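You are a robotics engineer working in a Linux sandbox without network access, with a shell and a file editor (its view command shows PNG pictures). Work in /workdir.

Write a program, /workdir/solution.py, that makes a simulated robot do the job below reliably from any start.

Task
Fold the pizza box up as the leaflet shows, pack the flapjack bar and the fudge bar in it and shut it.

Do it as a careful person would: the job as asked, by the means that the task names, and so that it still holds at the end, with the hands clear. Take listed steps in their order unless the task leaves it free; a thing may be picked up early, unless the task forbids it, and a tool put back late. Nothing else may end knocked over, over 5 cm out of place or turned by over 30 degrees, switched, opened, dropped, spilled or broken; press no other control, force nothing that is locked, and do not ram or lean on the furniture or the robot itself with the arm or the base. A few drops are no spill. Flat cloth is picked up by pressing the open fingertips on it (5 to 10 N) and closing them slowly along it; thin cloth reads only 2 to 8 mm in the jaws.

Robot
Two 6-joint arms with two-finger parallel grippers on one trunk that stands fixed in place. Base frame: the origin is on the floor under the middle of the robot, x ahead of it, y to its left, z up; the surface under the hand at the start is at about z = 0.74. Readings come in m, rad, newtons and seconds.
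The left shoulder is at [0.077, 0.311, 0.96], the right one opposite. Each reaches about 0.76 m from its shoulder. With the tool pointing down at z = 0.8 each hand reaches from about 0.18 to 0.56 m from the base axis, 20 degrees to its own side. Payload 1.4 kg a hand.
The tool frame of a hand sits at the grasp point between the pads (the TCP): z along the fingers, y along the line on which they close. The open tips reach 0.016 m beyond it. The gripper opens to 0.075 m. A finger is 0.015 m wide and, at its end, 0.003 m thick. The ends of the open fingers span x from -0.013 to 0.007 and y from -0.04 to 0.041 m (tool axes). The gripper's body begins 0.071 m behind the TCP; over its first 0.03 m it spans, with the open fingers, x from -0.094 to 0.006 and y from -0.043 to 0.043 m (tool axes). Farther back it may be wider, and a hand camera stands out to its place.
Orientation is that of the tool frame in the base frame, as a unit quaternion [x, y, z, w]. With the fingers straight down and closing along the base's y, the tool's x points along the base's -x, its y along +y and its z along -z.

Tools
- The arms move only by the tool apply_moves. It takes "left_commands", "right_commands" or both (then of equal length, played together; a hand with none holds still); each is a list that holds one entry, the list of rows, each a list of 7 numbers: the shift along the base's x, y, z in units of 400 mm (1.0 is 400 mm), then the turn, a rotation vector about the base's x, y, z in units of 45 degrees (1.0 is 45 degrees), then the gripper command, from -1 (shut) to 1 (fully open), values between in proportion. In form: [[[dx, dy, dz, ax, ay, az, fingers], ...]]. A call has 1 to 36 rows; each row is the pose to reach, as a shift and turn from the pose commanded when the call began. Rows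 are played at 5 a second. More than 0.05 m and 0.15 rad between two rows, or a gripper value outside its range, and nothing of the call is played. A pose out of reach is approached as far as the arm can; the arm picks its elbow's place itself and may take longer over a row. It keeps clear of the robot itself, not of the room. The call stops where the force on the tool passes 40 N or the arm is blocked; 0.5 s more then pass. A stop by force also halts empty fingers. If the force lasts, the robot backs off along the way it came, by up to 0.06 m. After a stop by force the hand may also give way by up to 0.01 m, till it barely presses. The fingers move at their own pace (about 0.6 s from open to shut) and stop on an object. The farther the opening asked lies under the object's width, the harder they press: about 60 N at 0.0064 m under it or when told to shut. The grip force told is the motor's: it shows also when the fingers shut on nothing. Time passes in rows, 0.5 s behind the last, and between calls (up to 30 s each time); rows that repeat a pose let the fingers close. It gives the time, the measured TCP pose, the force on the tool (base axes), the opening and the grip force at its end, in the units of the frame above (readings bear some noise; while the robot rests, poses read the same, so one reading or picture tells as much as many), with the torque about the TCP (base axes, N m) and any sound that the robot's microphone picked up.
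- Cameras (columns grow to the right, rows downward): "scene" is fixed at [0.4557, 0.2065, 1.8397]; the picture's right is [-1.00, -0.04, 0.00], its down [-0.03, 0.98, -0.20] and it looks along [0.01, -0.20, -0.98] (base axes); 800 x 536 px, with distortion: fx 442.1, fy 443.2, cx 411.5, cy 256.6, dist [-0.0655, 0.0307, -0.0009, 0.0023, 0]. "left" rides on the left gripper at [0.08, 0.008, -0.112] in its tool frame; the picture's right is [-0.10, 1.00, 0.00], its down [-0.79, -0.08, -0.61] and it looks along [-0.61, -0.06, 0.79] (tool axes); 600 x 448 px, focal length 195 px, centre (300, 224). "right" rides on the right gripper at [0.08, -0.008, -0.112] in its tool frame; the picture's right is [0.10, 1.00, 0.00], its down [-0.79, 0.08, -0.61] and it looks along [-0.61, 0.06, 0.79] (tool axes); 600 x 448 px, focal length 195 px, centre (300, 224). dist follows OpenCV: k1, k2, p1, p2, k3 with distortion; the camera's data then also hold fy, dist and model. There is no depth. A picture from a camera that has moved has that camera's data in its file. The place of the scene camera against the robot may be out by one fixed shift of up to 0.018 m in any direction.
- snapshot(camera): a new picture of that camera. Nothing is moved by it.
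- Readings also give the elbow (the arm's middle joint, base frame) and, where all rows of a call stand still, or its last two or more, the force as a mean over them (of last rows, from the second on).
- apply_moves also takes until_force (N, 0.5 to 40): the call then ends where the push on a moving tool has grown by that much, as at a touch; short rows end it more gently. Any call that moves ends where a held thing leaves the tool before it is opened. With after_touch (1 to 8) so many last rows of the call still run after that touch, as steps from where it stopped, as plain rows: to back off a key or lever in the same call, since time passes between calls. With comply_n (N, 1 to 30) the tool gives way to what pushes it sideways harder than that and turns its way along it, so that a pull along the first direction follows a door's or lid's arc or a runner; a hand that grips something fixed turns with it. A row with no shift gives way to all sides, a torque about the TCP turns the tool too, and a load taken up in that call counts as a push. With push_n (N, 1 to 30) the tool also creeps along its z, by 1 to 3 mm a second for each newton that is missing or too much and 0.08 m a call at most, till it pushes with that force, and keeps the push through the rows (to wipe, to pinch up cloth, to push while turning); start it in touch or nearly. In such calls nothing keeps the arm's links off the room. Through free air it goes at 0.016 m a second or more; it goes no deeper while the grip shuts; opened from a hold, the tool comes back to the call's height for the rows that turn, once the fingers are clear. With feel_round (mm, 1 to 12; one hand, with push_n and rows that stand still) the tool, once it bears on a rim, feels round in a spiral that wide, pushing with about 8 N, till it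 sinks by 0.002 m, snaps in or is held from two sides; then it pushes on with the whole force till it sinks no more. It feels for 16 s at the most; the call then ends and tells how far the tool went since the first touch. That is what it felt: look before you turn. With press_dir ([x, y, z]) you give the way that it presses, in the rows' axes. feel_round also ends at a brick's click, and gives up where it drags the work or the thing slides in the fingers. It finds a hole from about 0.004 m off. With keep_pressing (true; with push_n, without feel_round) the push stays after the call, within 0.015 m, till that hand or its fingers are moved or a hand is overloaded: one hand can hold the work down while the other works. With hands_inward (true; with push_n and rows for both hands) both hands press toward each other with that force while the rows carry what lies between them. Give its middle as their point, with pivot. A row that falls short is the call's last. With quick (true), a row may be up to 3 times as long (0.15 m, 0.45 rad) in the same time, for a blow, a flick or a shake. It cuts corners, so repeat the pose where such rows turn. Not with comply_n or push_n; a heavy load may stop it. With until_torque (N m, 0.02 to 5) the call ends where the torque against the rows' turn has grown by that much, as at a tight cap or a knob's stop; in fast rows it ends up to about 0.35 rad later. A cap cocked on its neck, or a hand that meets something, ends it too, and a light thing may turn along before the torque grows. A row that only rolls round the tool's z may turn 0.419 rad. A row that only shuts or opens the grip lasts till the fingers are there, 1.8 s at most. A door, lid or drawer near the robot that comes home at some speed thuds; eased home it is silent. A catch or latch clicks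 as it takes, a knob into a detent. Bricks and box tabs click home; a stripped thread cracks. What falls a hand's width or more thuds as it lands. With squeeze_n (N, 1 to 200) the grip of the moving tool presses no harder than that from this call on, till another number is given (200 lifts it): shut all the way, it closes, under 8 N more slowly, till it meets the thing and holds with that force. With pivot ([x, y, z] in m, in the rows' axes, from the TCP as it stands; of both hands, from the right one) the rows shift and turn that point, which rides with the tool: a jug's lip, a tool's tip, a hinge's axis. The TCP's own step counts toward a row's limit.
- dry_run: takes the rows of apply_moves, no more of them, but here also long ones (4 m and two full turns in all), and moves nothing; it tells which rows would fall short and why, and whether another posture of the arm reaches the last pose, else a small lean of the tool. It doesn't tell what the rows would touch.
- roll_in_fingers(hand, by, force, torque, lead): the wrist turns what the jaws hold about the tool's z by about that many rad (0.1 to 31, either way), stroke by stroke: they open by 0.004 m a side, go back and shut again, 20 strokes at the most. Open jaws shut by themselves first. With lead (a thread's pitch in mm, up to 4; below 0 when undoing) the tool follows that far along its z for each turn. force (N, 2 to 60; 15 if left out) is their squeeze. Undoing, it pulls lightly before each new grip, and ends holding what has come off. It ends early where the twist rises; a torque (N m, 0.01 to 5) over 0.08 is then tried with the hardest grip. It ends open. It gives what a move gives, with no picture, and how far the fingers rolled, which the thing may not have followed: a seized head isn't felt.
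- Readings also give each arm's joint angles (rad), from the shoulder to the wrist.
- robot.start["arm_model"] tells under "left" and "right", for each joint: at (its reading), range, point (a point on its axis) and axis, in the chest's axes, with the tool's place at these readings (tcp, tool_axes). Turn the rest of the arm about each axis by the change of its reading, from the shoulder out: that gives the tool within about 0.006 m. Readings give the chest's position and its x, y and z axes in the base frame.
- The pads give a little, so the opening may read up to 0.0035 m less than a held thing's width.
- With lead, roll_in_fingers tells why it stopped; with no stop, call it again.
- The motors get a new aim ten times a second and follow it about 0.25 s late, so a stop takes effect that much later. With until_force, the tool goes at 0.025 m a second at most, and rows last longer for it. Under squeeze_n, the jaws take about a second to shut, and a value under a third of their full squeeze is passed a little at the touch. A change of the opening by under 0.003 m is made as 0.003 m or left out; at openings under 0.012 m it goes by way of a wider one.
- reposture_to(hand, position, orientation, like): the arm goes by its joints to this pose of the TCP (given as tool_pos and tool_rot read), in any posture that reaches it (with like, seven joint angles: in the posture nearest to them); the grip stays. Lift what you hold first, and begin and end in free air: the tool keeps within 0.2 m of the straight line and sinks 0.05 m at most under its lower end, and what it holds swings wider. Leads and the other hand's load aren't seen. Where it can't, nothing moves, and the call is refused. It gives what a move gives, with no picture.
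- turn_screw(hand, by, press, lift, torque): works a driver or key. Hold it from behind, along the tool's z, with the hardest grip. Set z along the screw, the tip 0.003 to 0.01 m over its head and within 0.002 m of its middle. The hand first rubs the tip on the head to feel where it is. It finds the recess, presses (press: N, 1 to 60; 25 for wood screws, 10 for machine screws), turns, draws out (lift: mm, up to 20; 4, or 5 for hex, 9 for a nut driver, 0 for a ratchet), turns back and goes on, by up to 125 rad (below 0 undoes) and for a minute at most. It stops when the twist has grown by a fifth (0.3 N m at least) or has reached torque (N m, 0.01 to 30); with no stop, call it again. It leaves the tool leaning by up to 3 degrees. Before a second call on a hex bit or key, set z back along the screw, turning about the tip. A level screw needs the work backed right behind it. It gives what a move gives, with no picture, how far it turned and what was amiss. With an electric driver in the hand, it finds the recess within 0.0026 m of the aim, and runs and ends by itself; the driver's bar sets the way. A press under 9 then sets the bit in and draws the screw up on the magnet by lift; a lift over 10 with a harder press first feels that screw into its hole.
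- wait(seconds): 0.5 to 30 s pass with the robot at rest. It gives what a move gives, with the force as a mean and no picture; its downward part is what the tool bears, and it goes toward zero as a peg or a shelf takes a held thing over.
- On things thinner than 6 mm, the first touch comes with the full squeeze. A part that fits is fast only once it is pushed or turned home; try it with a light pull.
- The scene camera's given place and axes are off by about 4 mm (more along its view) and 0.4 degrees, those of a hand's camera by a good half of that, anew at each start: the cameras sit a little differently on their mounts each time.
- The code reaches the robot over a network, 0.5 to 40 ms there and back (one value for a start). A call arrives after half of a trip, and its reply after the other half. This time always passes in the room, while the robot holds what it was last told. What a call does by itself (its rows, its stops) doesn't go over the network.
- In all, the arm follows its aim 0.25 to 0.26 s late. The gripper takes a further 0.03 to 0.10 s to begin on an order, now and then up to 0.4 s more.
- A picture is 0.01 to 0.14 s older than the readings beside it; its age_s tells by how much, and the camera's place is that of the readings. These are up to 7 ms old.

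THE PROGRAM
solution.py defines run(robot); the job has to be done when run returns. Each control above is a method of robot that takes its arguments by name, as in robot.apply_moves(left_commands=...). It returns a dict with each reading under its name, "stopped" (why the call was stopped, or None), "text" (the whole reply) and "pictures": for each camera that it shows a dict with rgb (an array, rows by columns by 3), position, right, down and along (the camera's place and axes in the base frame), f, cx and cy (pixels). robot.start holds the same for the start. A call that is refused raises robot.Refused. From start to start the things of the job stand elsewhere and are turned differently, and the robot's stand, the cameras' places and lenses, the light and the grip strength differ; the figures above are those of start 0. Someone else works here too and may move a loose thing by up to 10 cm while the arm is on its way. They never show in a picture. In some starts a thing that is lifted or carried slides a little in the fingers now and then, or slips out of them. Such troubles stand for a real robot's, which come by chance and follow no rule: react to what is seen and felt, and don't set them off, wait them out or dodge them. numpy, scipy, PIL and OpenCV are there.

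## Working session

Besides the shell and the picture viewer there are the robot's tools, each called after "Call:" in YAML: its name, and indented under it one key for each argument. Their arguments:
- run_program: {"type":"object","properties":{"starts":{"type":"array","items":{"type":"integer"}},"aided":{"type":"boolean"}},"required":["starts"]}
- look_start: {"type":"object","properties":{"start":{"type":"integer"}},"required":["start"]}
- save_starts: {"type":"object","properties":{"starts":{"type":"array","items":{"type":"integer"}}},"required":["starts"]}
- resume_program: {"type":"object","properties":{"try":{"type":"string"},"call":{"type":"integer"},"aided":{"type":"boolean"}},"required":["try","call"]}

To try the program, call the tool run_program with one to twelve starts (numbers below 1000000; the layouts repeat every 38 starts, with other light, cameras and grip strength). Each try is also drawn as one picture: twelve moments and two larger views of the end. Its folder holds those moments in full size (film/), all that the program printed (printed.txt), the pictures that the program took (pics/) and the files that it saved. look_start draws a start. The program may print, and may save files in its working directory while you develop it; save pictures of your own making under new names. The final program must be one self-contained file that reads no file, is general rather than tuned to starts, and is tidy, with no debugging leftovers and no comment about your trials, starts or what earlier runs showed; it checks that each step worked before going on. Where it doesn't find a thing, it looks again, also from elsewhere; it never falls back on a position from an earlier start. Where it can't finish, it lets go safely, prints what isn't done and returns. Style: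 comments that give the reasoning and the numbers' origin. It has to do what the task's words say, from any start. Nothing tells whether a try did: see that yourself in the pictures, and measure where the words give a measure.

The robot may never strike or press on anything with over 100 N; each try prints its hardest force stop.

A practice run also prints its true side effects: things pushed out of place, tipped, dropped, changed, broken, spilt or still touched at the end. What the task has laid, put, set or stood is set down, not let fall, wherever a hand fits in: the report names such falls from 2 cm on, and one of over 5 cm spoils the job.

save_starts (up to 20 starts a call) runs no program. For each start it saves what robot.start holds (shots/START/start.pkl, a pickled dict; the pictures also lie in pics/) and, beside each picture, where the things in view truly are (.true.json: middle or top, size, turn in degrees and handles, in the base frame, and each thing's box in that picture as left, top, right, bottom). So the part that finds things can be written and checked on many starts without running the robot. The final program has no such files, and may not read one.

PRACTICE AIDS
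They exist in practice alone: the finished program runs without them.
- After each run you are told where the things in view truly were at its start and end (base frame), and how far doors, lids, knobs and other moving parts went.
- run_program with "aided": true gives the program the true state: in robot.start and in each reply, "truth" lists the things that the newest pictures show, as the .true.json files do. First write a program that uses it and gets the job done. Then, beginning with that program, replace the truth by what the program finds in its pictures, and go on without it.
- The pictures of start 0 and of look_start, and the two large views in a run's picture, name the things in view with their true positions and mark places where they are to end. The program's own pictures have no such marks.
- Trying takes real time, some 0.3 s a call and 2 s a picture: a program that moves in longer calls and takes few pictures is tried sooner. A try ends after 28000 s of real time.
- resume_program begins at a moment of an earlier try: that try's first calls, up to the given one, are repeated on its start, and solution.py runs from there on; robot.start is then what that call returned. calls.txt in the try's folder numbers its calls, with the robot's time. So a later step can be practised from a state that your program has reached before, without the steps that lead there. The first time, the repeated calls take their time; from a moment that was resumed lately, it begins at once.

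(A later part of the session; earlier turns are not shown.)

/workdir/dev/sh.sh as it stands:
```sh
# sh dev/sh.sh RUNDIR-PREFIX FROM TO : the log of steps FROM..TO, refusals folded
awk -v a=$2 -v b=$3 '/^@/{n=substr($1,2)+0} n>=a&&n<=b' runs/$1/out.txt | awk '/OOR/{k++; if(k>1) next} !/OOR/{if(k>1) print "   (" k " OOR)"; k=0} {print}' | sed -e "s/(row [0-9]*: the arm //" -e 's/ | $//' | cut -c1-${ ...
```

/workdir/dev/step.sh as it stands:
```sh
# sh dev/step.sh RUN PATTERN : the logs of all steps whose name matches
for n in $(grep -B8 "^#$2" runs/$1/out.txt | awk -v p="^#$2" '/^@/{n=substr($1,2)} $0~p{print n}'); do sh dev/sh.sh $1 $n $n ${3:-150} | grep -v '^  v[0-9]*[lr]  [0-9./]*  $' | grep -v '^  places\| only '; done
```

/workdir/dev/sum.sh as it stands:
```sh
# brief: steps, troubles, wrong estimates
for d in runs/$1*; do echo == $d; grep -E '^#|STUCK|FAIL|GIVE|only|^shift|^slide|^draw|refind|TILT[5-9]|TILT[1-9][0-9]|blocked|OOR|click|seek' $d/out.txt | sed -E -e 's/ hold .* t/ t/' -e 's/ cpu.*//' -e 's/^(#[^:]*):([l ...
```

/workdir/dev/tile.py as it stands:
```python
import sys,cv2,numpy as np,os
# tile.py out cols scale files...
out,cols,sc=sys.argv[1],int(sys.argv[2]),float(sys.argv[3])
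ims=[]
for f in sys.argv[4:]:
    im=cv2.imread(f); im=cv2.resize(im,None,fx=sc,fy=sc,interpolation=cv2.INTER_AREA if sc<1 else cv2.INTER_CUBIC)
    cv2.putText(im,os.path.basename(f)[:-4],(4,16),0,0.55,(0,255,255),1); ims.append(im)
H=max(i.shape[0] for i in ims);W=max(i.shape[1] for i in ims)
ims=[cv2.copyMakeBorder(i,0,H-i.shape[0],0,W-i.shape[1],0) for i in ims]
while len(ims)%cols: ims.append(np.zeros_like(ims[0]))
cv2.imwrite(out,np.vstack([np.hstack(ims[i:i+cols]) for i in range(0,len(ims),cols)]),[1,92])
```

Call:
run_program:
  starts: [11,22,1,13]
  aided: true

```text
start 11: the program ran to its end; ended at 1342 s after 579 calls; force stops 0; side effects: none; picture: runs/081_start11/film.png
truly, at the start (base frame, m): pizza box middle [0.389, -0.167, 0.741], turned 130.0 degrees; flapjack bar middle [0.502, 0.139, 0.748], turned -36.0 degrees; pizza box inside top [0.388, -0.168, 0.743], turned 130.0 degrees; fudge bar middle [0.599, 0.002, 0.748], turned -126.0 degrees; pizza box back wall middle [0.298, -0.242, 0.741], turned to -0.0 degrees (shut 90.0, open 0.0); pizza box right back ear middle [0.227, -0.155, 0.741], turned to 0.0 degrees (shut 90.0, open 0.0); pizza box right side middle [0.317, -0.08, 0.741], turned to 0.0 degrees (shut 90.0, open 0.0); pizza box left back ear middle [0.371, -0.329, 0.741], turned to 0.0 degrees (shut 90.0, open 0.0); pizza box left side middle [0.461, -0.254, 0.741], turned to 0.0 degrees (shut 90.0, open 0.0); pizza box lid middle [0.211, -0.314, 0.741], turned to 0.0 degrees (shut 90.0, open 0.0); pizza box front wall middle [0.481, -0.092, 0.741], turned to -0.0 degrees (shut 90.0, open 0.0); pizza box right lid wing middle [0.143, -0.237, 0.741], turned to 0.0 degrees (shut 90.0, open 0.0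); pizza box left lid wing middle [0.274, -0.396, 0.741], turned to 0.0 degrees (shut 90.0, open 0.0); pizza box right front ear middle [0.408, -0.005, 0.741], turned to -0.0 degrees (shut 90.0, open 0.0); pizza box wall top middle [0.504, -0.073, 0.741], turned to -0.0 degrees (shut 90.0, open 0.0); pizza box left front ear middle [0.552, -0.18, 0.741], turned to -0.0 degrees (shut 90.0, open 0.0)
truly, at the end (base frame, m): pizza box middle [0.438, 0.039, 0.741], turned 172.0 degrees; flapjack bar middle [0.44, 0.07, 0.751], turned -11.0 degrees; pizza box inside top [0.438, 0.037, 0.743], turned 172.0 degrees; fudge bar middle [0.665, -0.125, 0.748], turned -131.0 degrees; pizza box lid flap middle [0.394, -0.26, 0.86], turned to 49.0 degrees (shut 90.0, open 0.0); pizza box right lid wing middle [0.325, -0.159, 0.822], turned to 89.0 degrees (shut 90.0, open 0.0); pizza box lid middle [0.406, -0.176, 0.802], turned to -1.2 degrees (shut 90.0, open 0.0); leaflet middle [0.564, -0.39, 0.873], turned -143.0 degrees; pizza box left lid wing middle [0.488, -0.183, 0.822], turned to 89.9 degrees (shut 90.0, open 0.0); pizza box wall top middle [0.451, 0.126, 0.795], turned to 85.3 degrees (shut 90.0, open 0.0); pizza box front wall middle [0.451, 0.129, 0.768], turned to 89.5 degrees (shut 90.0, open 0.0); pizza box inner wall middle [0.45, 0.122, 0.769], turned to 93.9 degrees (shut 90.0, open 0.0); pizza box right side middle [0.352, 0.051, 0.768], turned to 89.0 degrees (shut 90.0, open 0.0); pizza box back wall middle [0.421, -0.076, 0.753], turned to 26.5 degrees (shut 90.0, open 0.0); pizza box right back ear middle [0.368, -0.039, 0.769], turned to 91.7 degrees (shut 90.0, open 0.0); pizza box left back ear middle [0.483, -0.054, 0.769], turned to 96.0 degrees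 (shut 90.0, open 0.0)
truly, parts that move: pizza box back wall turns from 90 (shut) to 0 (open) degrees: -0 at the start, -0.5 to 74.5 on the way, 26.5 at the end; pizza box right back ear turns from 90 (shut) to 0 (open) degrees: 0 at the start, -5.6 to 164.9 on the way, 91.7 at the end; pizza box right side turns from 90 (shut) to 0 (open) degrees: 0 at the start, 0 to 137.4 on the way, 89 at the end; pizza box left back ear turns from 90 (shut) to 0 (open) degrees: 0 at the start, -16.2 to 172 on the way, 96 at the end; pizza box left side turns from 90 (shut) to 0 (open) degrees: 0 at the start, 0 to 143.6 on the way, 89 at the end; pizza box lid turns from 90 (shut) to 0 (open) degrees: 0 at the start, -1.7 to 5.6 on the way, -1.2 at the end; pizza box front wall turns from 90 (shut) to 0 (open) degrees: -0 at the start, -0.2 to 91.9 on the way, 89.5 at the end; pizza box right lid wing turns from 90 (shut) to 0 (open) degrees: 0 at the start, 0 to 156.2 on the way, 89 at the end
Not done: pack the fudge, and what follows it.

start 22: the program ran to its end; ended at 1735 s after 721 calls; force stops 1, the hardest at 40 N; side effects: none; picture: runs/081_start22/film.png
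truly, at the start (base frame, m): pizza box middle [0.326, -0.121, 0.741], turned 136.0 degrees; flapjack bar middle [0.581, -0.079, 0.748], turned 174.0 degrees; pizza box inside top [0.325, -0.122, 0.743], turned 136.0 degrees; fudge bar middle [0.506, 0.096, 0.748], turned -142.0 degrees; pizza box left back ear middle [0.326, -0.284, 0.741], turned to 0.0 degrees (shut 90.0, open 0.0); pizza box left side middle [0.408, -0.2, 0.741], turned to 0.0 degrees (shut 90.0, open 0.0); pizza box back wall middle [0.244, -0.206, 0.741], turned to -0.0 degrees (shut 90.0, open 0.0); pizza box left lid wing middle [0.237, -0.361, 0.741], turned to 0.0 degrees (shut 90.0, open 0.0); pizza box lid middle [0.166, -0.288, 0.741], turned to 0.0 degrees (shut 90.0, open 0.0); leaflet middle [0.489, -0.43, 0.873], turned -138.0 degrees; pizza box right back ear middle [0.163, -0.127, 0.741], turned to 0.0 degrees (shut 90.0, open 0.0); pizza box left front ear middle [0.489, -0.115, 0.741], turned to -0.0 degrees (shut 90.0, open 0.0); pizza box right side middle [0.245, -0.043, 0.741], turned to 0.0 degrees (shut 90.0, open 0.0); pizza box front wall middle [0.408, -0.036, 0.741], turned to -0.0 degrees (shut 90.0, open 0.0); pizza box wall top middle [0.429, -0.015, 0.741], turned to -0.0 degrees (shut 90.0, open 0.0); pizza box inner wall middle [0.45, 0.006, 0.741], turned to -0.0 degrees (shut 90.0, open 0.0)
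truly, at the end (base frame, m): pizza box middle [0.422, 0.15, 0.741], turned 140.0 degrees; flapjack bar middle [0.443, 0.168, 0.751], turned 139.0 degrees; pizza box inside top [0.42, 0.149, 0.743], turned 140.0 degrees; fudge bar middle [0.396, 0.121, 0.751], turned 141.0 degrees; leaflet middle [0.489, -0.43, 0.873], turned -138.0 degrees; pizza box right side middle [0.355, 0.206, 0.768], turned to 88.8 degrees (shut 90.0, open 0.0); pizza box wall top middle [0.479, 0.217, 0.795], turned to 81.6 degrees (shut 90.0, open 0.0); pizza box right back ear middle [0.322, 0.122, 0.769], turned to 95.2 degrees (shut 90.0, open 0.0); pizza box inner wall middle [0.476, 0.215, 0.769], turned to 97.5 degrees (shut 90.0, open 0.0); pizza box right lid wing middle [0.245, 0.069, 0.843], turned to 88.6 degrees (shut 90.0, open 0.0); pizza box front wall middle [0.481, 0.22, 0.768], turned to 89.5 degrees (shut 90.0, open 0.0); pizza box lid flap middle [0.274, -0.024, 0.918], turned to 65.4 degrees (shut 90.0, open 0.0); pizza box left lid wing middle [0.371, -0.038, 0.843], turned to 87.4 degrees (shut 90.0, open 0.0); pizza box back wall middle [0.346, 0.061, 0.749], turned to 16.3 degrees (shut 90.0, open 0.0); pizza box lid middle [0.298, 0.004, 0.828], turned to 39.4 degrees (shut 90.0, open 0.0); pizza box left side middle [0.488, 0.094, 0.768], turned to 88.9 degrees (shut 90.0, open 0.0)
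truly, parts that move: pizza box left back ear turns from 90 (shut) to 0 (open) degrees: 0 at the start, -12.2 to 164 on the way, 91.8 at the end; pizza box left side turns from 90 (shut) to 0 (open) degrees: 0 at the start, 0 to 140.5 on the way, 88.9 at the end; pizza box back wall turns from 90 (shut) to 0 (open) degrees: -0 at the start, -0.6 to 90.6 on the way, 16.3 at the end; pizza box left lid wing turns from 90 (shut) to 0 (open) degrees: 0 at the start, 0 to 148.7 on the way, 87.4 at the end; pizza box lid turns from 90 (shut) to 0 (open) degrees: 0 at the start, -1.3 to 86.3 on the way, 39.4 at the end; pizza box right back ear turns from 90 (shut) to 0 (open) degrees: 0 at the start, -6.5 to 163.4 on the way, 95.2 at the end; pizza box left front ear turns from 90 (shut) to 0 (open) degrees: -0 at the start, -12.2 to 148.4 on the way, 89.6 at the end; pizza box right side turns from 90 (shut) to 0 (open) degrees: 0 at the start, 0 to 137.8 on the way, 88.8 at the end
Not done: shut the lid, and what follows it.

start 1: the program ran to its end; ended at 1542 s after 677 calls; force stops 8, the hardest at 45 N; side effects: none; picture: runs/081_start1/film.png
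truly, at the start (base frame, m): pizza box middle [0.388, -0.151, 0.741], turned 156.0 degrees; flapjack bar middle [0.337, 0.07, 0.748], turned -144.0 degrees; pizza box inside top [0.388, -0.152, 0.743], turned 156.0 degrees; fudge bar middle [0.563, 0.134, 0.748], turned 123.0 degrees; pizza box right side middle [0.285, -0.104, 0.741], turned to 0.0 degrees (shut 90.0, open 0.0); pizza box right back ear middle [0.237, -0.212, 0.741], turned to 0.0 degrees (shut 90.0, open 0.0); pizza box back wall middle [0.34, -0.259, 0.741], turned to -0.0 degrees (shut 90.0, open 0.0); pizza box right front ear middle [0.333, 0.003, 0.741], turned to -0.0 degrees (shut 90.0, open 0.0); pizza box front wall middle [0.437, -0.043, 0.741], turned to -0.0 degrees (shut 90.0, open 0.0); pizza box wall top middle [0.449, -0.015, 0.741], turned to -0.0 degrees (shut 90.0, open 0.0); pizza box left side middle [0.492, -0.197, 0.741], turned to -0.0 degrees (shut 90.0, open 0.0); pizza box right lid wing middle [0.199, -0.323, 0.741], turned to 0.0 degrees (shut 90.0, open 0.0); pizza box left back ear middle [0.443, -0.304, 0.741], turned to 0.0 degrees (shut 90.0, open 0.0); pizza box inner wall middle [0.461, 0.012, 0.741], turned to -0.0 degrees (shut 90.0, open 0.0); pizza box lid middle [0.294, -0.362, 0.741], turned to 0.0 degrees (shut 90.0, open 0.0); pizza box left front ear middle [0.54, -0.09, 0.741], turned to -0.0 degrees (shut 90.0, open 0.0)
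truly, at the end (base frame, m): pizza box middle [0.438, 0.005, 0.741], turned 179.0 degrees; flapjack bar middle [0.471, -0.004, 0.751], turned 89.0 degrees; fudge bar middle [0.401, 0.004, 0.751], turned 89.0 degrees; pizza box wall top middle [0.44, 0.094, 0.795], turned to 78.6 degrees (shut 90.0, open 0.0); pizza box right back ear middle [0.379, -0.081, 0.768], turned to 92.0 degrees (shut 90.0, open 0.0); pizza box front wall middle [0.44, 0.097, 0.768], turned to 89.6 degrees (shut 90.0, open 0.0); pizza box inner wall middle [0.44, 0.09, 0.77], turned to 100.5 degrees (shut 90.0, open 0.0); pizza box back wall middle [0.437, -0.087, 0.768], turned to 88.3 degrees (shut 90.0, open 0.0); pizza box lid flap middle [0.44, 0.086, 0.766], turned to 86.1 degrees (shut 90.0, open 0.0); pizza box right side middle [0.352, 0.007, 0.768], turned to 89.7 degrees (shut 90.0, open 0.0); pizza box right lid wing middle [0.356, 0.003, 0.77], turned to 89.6 degrees (shut 90.0, open 0.0)
truly, parts that move: pizza box right side turns from 90 (shut) to 0 (open) degrees: 0 at the start, 0 to 140.8 on the way, 89.7 at the end; pizza box right back ear turns from 90 (shut) to 0 (open) degrees: 0 at the start, -9.8 to 172 on the way, 92 at the end; pizza box back wall turns from 90 (shut) to 0 (open) degrees: -0 at the start, -0.4 to 90.6 on the way, 88.3 at the end; pizza box right front ear turns from 90 (shut) to 0 (open) degrees: -0 at the start, -9.6 to 150 on the way, 89.6 at the end; pizza box front wall turns from 90 (shut) to 0 (open) degrees: -0 at the start, -1 to 93.1 on the way, 89.6 at the end; pizza box wall top turns from 90 (shut) to 0 (open) degrees: -0 at the start, -0 to 79.8 on the way, 78.6 at the end; pizza box left side turns from 90 (shut) to 0 (open) degrees: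 -0 at the start, -0 to 140 on the way, 89.7 at the end; pizza box right lid wing turns from 90 (shut) to 0 (open) degrees: 0 at the start, 0 to 159.4 on the way, 89.6 at the end
The box is folded, packed and shut.

start 13: the program ran to its end; ended at 1353 s after 595 calls; force stops 1, the hardest at 42 N; side effects: none; picture: runs/081_start13/film.png
truly, at the start (base frame, m): pizza box middle [0.351, -0.205, 0.741], turned 141.0 degrees; flapjack bar middle [0.459, 0.143, 0.748], turned -34.0 degrees; pizza box inside top [0.35, -0.207, 0.743], turned 141.0 degrees; fudge bar middle [0.693, 0.01, 0.748], turned -80.0 degrees; pizza box back wall middle [0.277, -0.298, 0.741], turned to -0.0 degrees (shut 90.0, open 0.0); pizza box right side middle [0.263, -0.135, 0.741], turned to 0.0 degrees (shut 90.0, open 0.0); pizza box right front ear middle [0.337, -0.043, 0.741], turned to -0.0 degrees (shut 90.0, open 0.0); pizza box left side middle [0.44, -0.276, 0.741], turned to 0.0 degrees (shut 90.0, open 0.0); pizza box right back ear middle [0.19, -0.226, 0.741], turned to 0.0 degrees (shut 90.0, open 0.0); pizza box left back ear middle [0.366, -0.368, 0.741], turned to 0.0 degrees (shut 90.0, open 0.0); leaflet middle [0.517, -0.389, 0.873], turned -132.0 degrees; pizza box front wall middle [0.425, -0.113, 0.741], turned to -0.0 degrees (shut 90.0, open 0.0); pizza box wall top middle [0.444, -0.09, 0.741], turned to -0.0 degrees (shut 90.0, open 0.0); pizza box lid middle [0.207, -0.386, 0.741], turned to 0.0 degrees (shut 90.0, open 0.0); pizza box left front ear middle [0.513, -0.184, 0.741], turned to -0.0 degrees (shut 90.0, open 0.0); pizza box inner wall middle [0.462, -0.067, 0.741], turned to -0.0 degrees (shut 90.0, open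 0.0)
truly, at the end (base frame, m): pizza box middle [0.412, 0.066, 0.741], turned 174.0 degrees; flapjack bar middle [0.376, 0.067, 0.751], turned -96.0 degrees; pizza box inside top [0.412, 0.064, 0.743], turned 174.0 degrees; fudge bar middle [0.443, 0.061, 0.751], turned -96.0 degrees; leaflet middle [0.525, -0.396, 0.873], turned -131.0 degrees; pizza box wall top middle [0.422, 0.154, 0.795], turned to 83.3 degrees (shut 90.0, open 0.0); pizza box front wall middle [0.422, 0.157, 0.768], turned to 89.5 degrees (shut 90.0, open 0.0); pizza box inner wall middle [0.421, 0.15, 0.769], turned to 95.8 degrees (shut 90.0, open 0.0); pizza box lid flap middle [0.421, 0.146, 0.766], turned to 86.5 degrees (shut 90.0, open 0.0); pizza box right side middle [0.326, 0.075, 0.768], turned to 89.7 degrees (shut 90.0, open 0.0); pizza box right lid wing middle [0.329, 0.071, 0.77], turned to 88.5 degrees (shut 90.0, open 0.0); pizza box lid middle [0.411, 0.06, 0.791], turned to 93.4 degrees (shut 90.0, open 0.0); pizza box right back ear middle [0.345, -0.014, 0.768], turned to 93.6 degrees (shut 90.0, open 0.0); pizza box back wall middle [0.402, -0.026, 0.768], turned to 88.7 degrees (shut 90.0, open 0.0)
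truly, parts that move: pizza box back wall turns from 90 (shut) to 0 (open) degrees: -0 at the start, -1.9 to 90.7 on the way, 88.7 at the end; pizza box right side turns from 90 (shut) to 0 (open) degrees: 0 at the start, 0 to 137.3 on the way, 89.7 at the end; pizza box right front ear turns from 90 (shut) to 0 (open) degrees: -0 at the start, -5.5 to 146.6 on the way, 89.6 at the end; pizza box left side turns from 90 (shut) to 0 (open) degrees: 0 at the start, 0 to 142.3 on the way, 89.7 at the end; pizza box right back ear turns from 90 (shut) to 0 (open) degrees: 0 at the start, -5.5 to 172 on the way, 93.6 at the end; pizza box left back ear turns from 90 (shut) to 0 (open) degrees: 0 at the start, -16.8 to 171.9 on the way, 93.6 at the end; pizza box front wall turns from 90 (shut) to 0 (open) degrees: -0 at the start, -0 to 93.9 on the way, 89.5 at the end; pizza box wall top turns from 90 (shut) to 0 (open) degrees: -0 at the start, -0 to 84.8 on the way, 83.3 at the end
The box is folded, packed and shut.
```

```bash
cd /workdir; for n in 11 22 1 13; do sh dev/sum.sh 081_start$n | cut -c1-1500; done
```

```text
== runs/081_start11
#clear away the flapjack 0 t30;#clear away the flapjack 0 t49;#clear away the fudge 0 t53;#clear away the fudge 0 t73;#pinch side- 13r t77;#pinch side+ 12r t122;#crease side+ 13l t164;6x OOR left other arm;#crease side+ 15l t209;#crease side- 15r t251;turn bear+ only -6;shift 381,-169,38 -> 410,-50,38;#turn bear+ 6r t343;#turn bear- 6r t405;#turn fear+ 12l t441;turn fear- only -2;shift 412,-52,37 -> 410,-65,60;turn fear- only 1;shift 410,-67,59 -> 380,-95,60;#turn fear- 8l t563;#pinch inner 9l t599;#true side+ 13l t636;#true side+ 13l t662;#true side- 15r t671;#roll the front 13l t696;click, click;pinch wing+ only -15;shift 374,-100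,61 -> 485,40,60;#pinch wing+ 12r t792;#pinch wing- 13r t852;#crease wing+ 15l t903;#crease wing- 14r t930;pinch flap only -1;shift 480,39,64 -> 440,25,82;#true bear- 9r t979;#pinch flap 12r t1016;#raise the back 5r t1060;#pack the flapjack 0 t1098;#pack the fudge 0 t1127; v103r FAIL 0.47/124 ;#pack the fudge 0 t1166; v105r FAIL 0.50/127 ;#pack the fudge 0 t1208; v107r FAIL 0.47/134 ;#pack the fudge 0 t1253; v109r FAIL 0.50/128 ;#pack the fudge 0 t1297; v111r FAIL 0.50/124 ;GIVE UP pack the fudge;
Not done: pack the fudge, and what follows it.
== runs/081_start22
#clear away the fudge 0 t32;#clear away the fudge 0 t57;#clear away the flapjack 0 t61;#clear away the flapjack 0 t86;#pinch side- 13r t90;#pinch side+ 6r t160;#crease side+ 15l t203;#crease side- 15r t245;#crease side+ 15l t277; v35l FAIL 0.37/40 ERR fear+:-9~7 bear+:-21~9;STUCK the box is not as expected;refind 0.73 324,-136,45 {};turn bear+ only -16;shift 325,-134,45 -> 425,-95,38;#turn bear+ 7l t396;5x OOR left other arm;STUCK an arm cannot follow its way;3x OOR left other arm;turn bear- only 5;shift 425,-97,37 -> 440,-20,52;#turn bear- 12r t506;#turn fear+ 12l t542;turn fear- only -12;shift 438,-19,52 -> 395,10,75;#turn fear- 5l t630;#pinch inner 4l t665;#true side+ 12r t698;2x OOR right other arm;STUCK an arm cannot follow its way;#true side+ 11r t716;2x OOR right other arm;STUCK an arm cannot follow its way;#true side+ 13l t738;#true side- 14l t776;#turn fear- 14l t814;#true side- 13l t852;roll the front only 1;shift 386,7,72 -> 380,-50,52;#roll the front 7l t934;click, click;pinch wing+ only -15;shift 386,-38,53 -> 485,40,60;#pinch wing+ 12r t1028;#pinch wing- 13r t1110;#crease wing+ 14l t1157;STUCK no clear way for the left arm;#crease wing+ 14l t1168;#crease wing- 13r t1194;pinch flap only -6;shift 482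,40,61 -> 440,55,82;#pinch flap 11r t1242;raise the back only 4;#raise the back 4r t1284;#pack the flapjack 0 t1349;#pack the fudge 0 t1378;#shut the lid 12r t1400;#check the lid 0 t1455;#shut the lid 13r t1500; v132l FAIL 0.33/67 lid=59 ERR B-14,-70,0 back:90~3 lid:66
Not done: shut the lid, and what follows it.
== runs/081_start1
#clear away the fudge 0 t30;#clear away the fudge 0 t52;#clear away the flapjack 0 t57;#clear away the flapjack 0 t90;#pinch side- 13r t95;#pinch side+ 10r t164;#crease side+ 12r t216;#crease side- 15r t254;turn bear+ only -3;shift 390,-152,66 -> 410,-50,90;#crease side+ 13l t342;#turn bear+ 5r t380;#turn bear- 10r t423;#turn fear+ 6l t451;#turn fear- 9l t494;#pinch inner 12l t518;#true side+ 13r t596;#turn fear- 14l t616;pinch inner only -1;shift 466,-97,92 -> 425,-80,82;#pinch inner 9l t678;#true side- 13r t714;#true side+ 15r t732;#true side- 13r t758;roll the front only -1;shift 441,-94,87 -> 410,-125,82;#roll the front 7l t826;4x OOR right posture;OOR right other arm;roll the front only 3;shift 415,-109,79 -> 395,-125,68;#roll the front 11l t1002;click, click;pinch wing+ only -17;shift 394,-121,68 -> 485,40,60;#pinch wing+ 12r t1078;#pinch wing- 13r t1159;#crease wing+ 14l t1200;STUCK no clear way for the left arm;#crease wing+ 13l t1212;OOR left other arm;#crease wing- 13r t1239;pinch flap only -5;shift 478,43,60 -> 440,-5,90;#pinch flap 12r t1295;#raise the back 7r t1337;#pack the flapjack 0 t1383;#pack the fudge 0 t1419;#shut the lid 13r t1442;#check the lid 0 t1501;
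The box is folded, packed and shut.
== runs/081_start11
#clear away the flapjack 0 t30;#clear away the flapjack 0 t49;#clear away the fudge 0 t53;#clear away the fudge 0 t73;#pinch side- 13r t77;#pinch side+ 12r t122;#crease side+ 13l t164;6x OOR left other arm;#crease side+ 15l t209;#crease side- 15r t251;turn bear+ only -6;shift 381,-169,38 -> 410,-50,38;#turn bear+ 6r t343;#turn bear- 6r t405;#turn fear+ 12l t441;turn fear- only -2;shift 412,-52,37 -> 410,-65,60;turn fear- only 1;shift 410,-67,59 -> 380,-95,60;#turn fear- 8l t563;#pinch inner 9l t599;#true side+ 13l t636;#true side+ 13l t662;#true side- 15r t671;#roll the front 13l t696;click, click;pinch wing+ only -15;shift 374,-100,61 -> 485,40,60;#pinch wing+ 12r t792;#pinch wing- 13r t852;#crease wing+ 15l t903;#crease wing- 14r t930;pinch flap only -1;shift 480,39,64 -> 440,25,82;#true bear- 9r t979;#pinch flap 12r t1016;#raise the back 5r t1060;#pack the flapjack 0 t1098;#pack the fudge 0 t1127; v103r FAIL 0.47/124 ;#pack the fudge 0 t1166; v105r FAIL 0.50/127 ;#pack the fudge 0 t1208; v107r FAIL 0.47/134 ;#pack the fudge 0 t1253; v109r FAIL 0.50/128 ;#pack the fudge 0 t1297; v111r FAIL 0.50/124 ;GIVE UP pack the fudge;
Not done: pack the fudge, and what follows it.
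== runs/081_start13
#clear away the flapjack 0 t30;#clear away the flapjack 0 t50;#clear away the fudge 0 t54;draw -3 left 19,-28,112,7,60,23,93;seek fudge 0.75 592,40,114 true 596,38,748,-67,0;#clear away the fudge 0 t77;#clear away the fudge 0 t100;#pinch side+ 13r t104;pinch side- only -17;shift 350,-209,51 -> 395,-65,60;#pinch side- 13r t168;#crease side+ 14l t226;#crease side+ 11l t258;#crease side- 14r t290;turn bear+ only -1;shift 386,-63,60 -> 440,-20,45;#turn bear+ 7r t374;#turn bear- 7r t424;#turn fear+ 12l t446;turn fear- only -13;shift 436,-19,46 -> 380,-35,68;#turn fear- 9l t538;#pinch inner 12l t586;#true side+ 14l t651;#true side- 11r t677;#pinch inner 10l t707;#true side+ 11r t729;#roll the front 7l t751;click, click;pinch wing+ only -17;shift 391,-59,71 -> 485,40,60;#pinch wing+ 13r t846;pinch wing- only -0;shift 480,39,61 -> 455,70,68;#pinch wing- 13r t913;#crease wing+ 11l t978;STUCK no clear way for the left arm;#crease wing+ 12l t990;#crease wing- 14r t1016;pinch flap only -2;shift 457,70,66 -> 410,55,82;#pinch flap 11r t1072;#true bear- 9r t1115;#raise the back 5r t1158;#pack the flapjack 0 t1200;#pack the fudge 0 t1230;#shut the lid 13r t1251;#check the lid 0 t1311;
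The box is folded, packed and shut.
== runs/081_start13
#clear away the flapjack 0 t30;#clear away the flapjack 0 t50;#clear away the fudge 0 t54;draw -3 left 19,-28,112,7,60,23,93;seek fudge 0.75 592,40,114 true 596,38,748,-67,0;#clear away the fudge 0 t77;#clear away the fudge 0 t100;#pinch side+ 13r t104;pinch side- only -17;shift 350,-209,51 -> 395,-65,60;#pinch side- 13r t168;#crease side+ 14l t226;#crease side+ 11l t258;#crease side- 14r t290;turn bear+ only -1;shift 386,-63,60 -> 440,-20,45;#turn bear+ 7r t374;#turn bear- 7r t424;#turn fear+ 12l t446;turn fear- only -13;shift 436,-19,46 -> 380,-35,68;#turn fear- 9l t538;#pinch inner 12l t586;#true side+ 14l t651;#true side- 11r t677;#pinch inner 10l t707;#true side+ 11r t729;#roll the front 7l t751;click, click;pinch wing+ only -17;shift 391,-59,71 -> 485,40,60;#pinch wing+ 13r t846;pinch wing- only -0;shift 480,39,61 -> 455,70,68;#pinch wing- 13r t913;#crease wing+ 11l t978;STUCK no clear way for the left arm;#crease wing+ 12l t990;#crease wing- 14r t1016;pinch flap only -2;shift 457,70,66 -> 410,55,82;#pinch flap 11r t1072;#true bear- 9r t1115;#raise the back 5r t1158;#pack the flapjack 0 t1200;#pack the fudge 0 t1230;#shut the lid 13r t1251;#check the lid 0 t1311;
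The box is folded, packed and shut.
```

```bash
cd /workdir; grep -v '^  v.*/[0-9]*  *$' runs/081_start11/out.txt | sed -n '/^#pack the fudge/,$p' | cut -c1-130 | head -40; echo; grep -v '^  v.*/[0-9]*  *$' runs/081_start22/out.txt | sed -n '/^#shut/,$p' | cut -c1-190 | head -60
```

```text
#pack the fudge 0  t1127 cpu225
4:r,-36,0,270,0,1,0,-40,-9
bar 0.62 668,-104,50 672,-104,48 true 668,-106,748,-130,0
    down r -110,-252,16 e -3,-3,1 F -4,11,2 w75/0 | 
    grip r -109,-248,14 e -2,1,-2 F 0,0,0 w48/6 | 
carry: the box is not as expected
    back r -113,-248,13 e -6,1,0 F 1,1,1 w48/6 | 
bar 0.60 235,-115,57 true 668,-109,748,-130,0
@33 1166.5
#pack the fudge 0  t1166 cpu228
4:r,-36,0,270,0,1,0,-39,-8
bar 0.59 668,-108,50 668,-112,48 true 668,-109,748,-130,0
    down r -109,-251,20 e 2,-2,4 F -3,5,1 w75/0 | 
    grip r -111,-246,13 e -1,3,-2 F 1,-4,0 w49/5 | 
carry: the box is not as expected
    back r -118,-247,11 e -7,2,-1 F -1,2,3 w49/5 | 
bar 0.63 235,-115,57 true 668,-113,748,-130,0
@34 1207.6
#pack the fudge 0  t1208 cpu231
4:r,-36,0,270,0,1,0,-39,-8
bar 0.60 664,-116,50 668,-112,48 true 668,-113,748,-130,0
    down r -113,-248,22 e 6,-1,7 F -5,10,2 w74/0 | 
    grip r -125,-245,13 e -6,1,-2 F 1,-2,0 w48/5 | 
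carry: the box is not as expected
    back r -125,-245,12 e -6,2,-1 F -1,2,3 w48/6 | 
bar 0.64 234,-120,57 true 668,-114,748,-130,0
@35 1252.6
#pack the fudge 0  t1253 cpu235
4:r,-36,0,270,0,1,0,-38,-8
bar 0.60 664,-116,50 668,-116,48 true 668,-114,748,-130,0
    down r -114,-252,20 e 3,-5,4 F 4,-6,-1 w74/0 | 
    grip r -118,-247,14 e -1,1,-2 F 3,-6,0 w48/7 | 
carry: the box is not as expected
    back r -125,-246,11 e -7,1,-1 F 0,2,2 w48/7 | 
bar 0.64 232,-122,59 true 665,-119,748,-130,0
  v110l  0.92/138  ERR flap:64~4
@36 1297.4
#pack the fudge 0  t1297 cpu239
4:r,-36,0,270,0,1,1,-39,-7
bar 0.60 664,-120,50 664,-120,50 true 665,-119,748,-130,0

#shut the lid 12:r,-1,4,-22,-40 hold 89,0,52,12,-21,22 t1400 cpu343
  v124l  0.83/213  ERR flap:62~2
    hold l 92,2,54 e 4,3,-1 F 0,2,16 w4/0 | 
  v125r  0.55/46  ERR flap:62~2
    under r -296,4,37 e 0,-1,-1 F -1,-3,-2 w0/41 | 
    40 r -248,4,111 e 2,-1,2 F -1,2,-1 w0/41 | back=40 lid=0 flap=50
    70 r -159,6,172 e -1,2,-1 F -4,5,-1 w0/41 | back=66 lid=5
    110 r -69,4,133 e -4,0,-3 F -5,3,1 w0/41 | back=90 lid=16
    130 r -44,5,115 e -2,1,-1 F -5,2,1 w0/41 | lid=37
    156 r -14,4,91 e 5,-1,4 F -2,1,2 w0/41 | lid=61 B443,70,81
tuck 13:1,0,-11
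  v126l  0.75/119  ERR flap:61~3
    on l 108,0,97 e 1,-1,0 F 1,0,-1 w0/45 | 
    0.5 l 86,1,80 e 2,1,-4 F 3,1,1 w0/44 | flap=77
    1 l 65,2,71 e 2,1,-6 F 3,0,-1 w0/45 | flap=109
    set l 62,1,77 e -1,0,0 F 2,1,-4 w0/45 | lid=58 flap=115
    in l 70,2,65 e -5,4,-6 F 0,1,0 w0/44 | lid=64 flap=112 B446,75,82
    in r -13,1,87 e 9,-4,19 F -5,3,7 w0/41 | 
    deeper r -9,-1,82 e 12,-6,22 F -6,3,10 w0/41 | lid=67 flap=118
    home r -17,1,55 e 4,-4,3 F -3,3,12 w0/41 | lid=86 flap=38
@38 1455.4
#check the lid 0  t1455 cpu344
  v127l none 0.00/0 back=53 lid=53 flap=53 bear+=89 bear-=88 ERR back:89~1 lid:92~1 flap:88~1 bear+:95~2
11,239,218
  v128r none 0.00/0  ERR back:89~1 lid:92~1 flap:88~1 bear+:95~2
-223,1,204
lid [('10382', '3,-12,6'), ('8956', '-1,-17,7'), ('6796', '0,-15,7'), ('8710', '8,-25,7'), ('19162', '3,10,1'), ('-8837', '3,-25,-7')]
  v129r  0.90/47  ERR flap:57~4 bear+:95~3
@39 1499.6
#shut the lid 13:r,-1,0,0,-40 hold 89,1,52,4,-24,16 t1500 cpu349
  v130l  0.78/209  ERR flap:57~4 bear+:95~3
    hold l 92,3,54 e 4,3,-1 F 0,-3,15 w3/4 | 
  v131r  0.80/85  ERR bear+:95~3
    under r -79,0,150 e -1,0,0 F -3,4,0 w0/45 | back=57
    110 r -63,1,138 e 2,1,2 F -3,5,1 w0/44 | back=60 lid=60
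    130 r -56,-1,135 e -14,-1,19 F -13,6,9 w0/44 | back=62 bear+=98
    156 r -10,-6,98 e 8,-6,11 F -5,3,5 w0/44 | back=64 bear+=103 bear-=102 B461,145,82
tuck 13:1,0,-10
  v132l FAIL 0.33/67 lid=59 ERR B-14,-70,0 back:90~3 lid:66~3 bear+:95~3 bear-:90~3
tuck: the box is not as expected
@40 1531.7
#check the lid 0  t1532 cpu353
  v133l none 0.00/0 back=52 lid=53 bear+=95 bear-=92 ERR B-15,-70,1 back:89~1 lid:92~1 flap:88~1
4,224,213
  v134r none 0.00/0  ERR B-15,-70,1 back:89~1 lid:92~1
-183,67,206
lid [('8641', '21,25,-7'), ('7745', '20,25,-7'), ('7933', '21,25,-7'), ('9624', '22,25,-7'), ('4349', '25,25,-7'), ('2601', '25,4,7')]
  v135l FAIL 0.29/18 back=17 lid=29 flap=65 ERR B8,-45,-6 back:80~5 lid:58~5 flap:55~5
STUCK the box is not as expected
refind 0.56 452,-28,98 {'back': (71, 89), 'lid': (49, 67), 'flap': (46, 64)}
  v136r FAIL 0.00/0 top=82 back=22 lid=34 ERR B-9,-173,16 back:80~5 lid:58~5 flap:55~5
  v137r FAIL 0.00/0 back=5 lid=59 flap=68 ERR B-9,-174,16 back:80~5 flap:55~5
  v138r FAIL 0.07/5 lid=50 flap=66 ERR B-9,-175,16 back:80~5 lid:58~5 flap:55~5
STUCK the box is not as expected
refind 0.60 448,-28,98 {'back': (71, 89), 'lid': (49, 67), 'flap': (46, 64)}
  v139r FAIL 0.01/0 back=8 lid=43 ERR B-13,-176,16 back:80~5 lid:58~5 flap:55~5
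  v140r FAIL 0.03/1 back=17 lid=45 ERR B-13,-176,16 back:80~5 lid:58~5 flap:55~5
  v141r FAIL 0.10/9  ERR B-13,-176,16 back:80~5 lid:58~5 flap:55~5
STUCK the box is not as expected
refind 0.61 452,-16,98 {'back': (71, 89), 'lid': (49, 67), 'flap': (46, 64)}
```

```bash
cd /workdir; for n in 1 13; do sh dev/step.sh 081_start$n shut 150 | grep -A9 ' 156 ' | grep -v '^tuck\|  v'; grep '^lid ' runs/081_start$n/out.txt; done; python3 dev/tile.py view/a.jpg 3 0.7 runs/081_start11/v103*.jpg runs/081_start22/v12[678]*.jpg $(ls runs/081_start13/v*.jpg | tail -2)
```

```text
    156 r -18,1,88 e 1,0,1 F -3,3,3 w0/44 | lid=65
    on l 109,1,82 e 1,0,0 F 1,4,0 w0/43
    0.5 l 91,1,67 e 5,1,-4 F 2,-2,-1 w0/43 | flap=77
    1 l 67,2,61 e 0,2,-5 F 0,-4,-2 w0/43 | flap=110
    set l 67,4,66 e 1,3,-1 F 4,5,-1 w0/43
    in l 72,2,63 e -2,8,-6 F 0,-4,-3 w0/43 | lid=70 flap=116
    in r -12,-2,80 e 0,0,11 F -6,2,7 w0/43
    deeper r -11,-3,71 e 1,-1,9 F -3,0,6 w0/43 | lid=78 flap=113
lid [('11493', '0,2,0'), ('9716', '0,1,2'), ('7033', '0,2,1'), ('4009', '1,-12,5'), ('7519', '-4,2,-1'), ('-3584', '25,25,7')]
    156 r -18,-2,90 e 0,-3,2 F -4,2,2 w0/37 | lid=64
    on l 113,-1,88 e 0,-1,-2 F 1,-4,-1 w0/41
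    0.5 l 90,0,75 e 1,0,0 F 2,0,1 w0/41 | flap=79
    1 l 68,0,66 e 2,0,-2 F 3,1,0 w0/40 | flap=109
    set l 66,0,66 e 0,0,-2 F 3,1,-2 w0/41 | flap=111
    in l 74,3,60 e -2,2,-5 F 1,-1,0 w0/41 | lid=72 flap=114 B412,66,84
    in r -9,-4,79 e 4,-12,15 F -5,3,8 w0/37
    deeper r -7,-5,71 e 5,-13,13 F -4,1,7 w0/37 | lid=78 flap=112
lid [('20717', '4,4,1'), ('19813', '-1,1,1'), ('17325', '-4,2,-1'), ('17190', '-13,7,0'), ('15858', '-25,19,-7'), ('819', '25,-3,7')]
```

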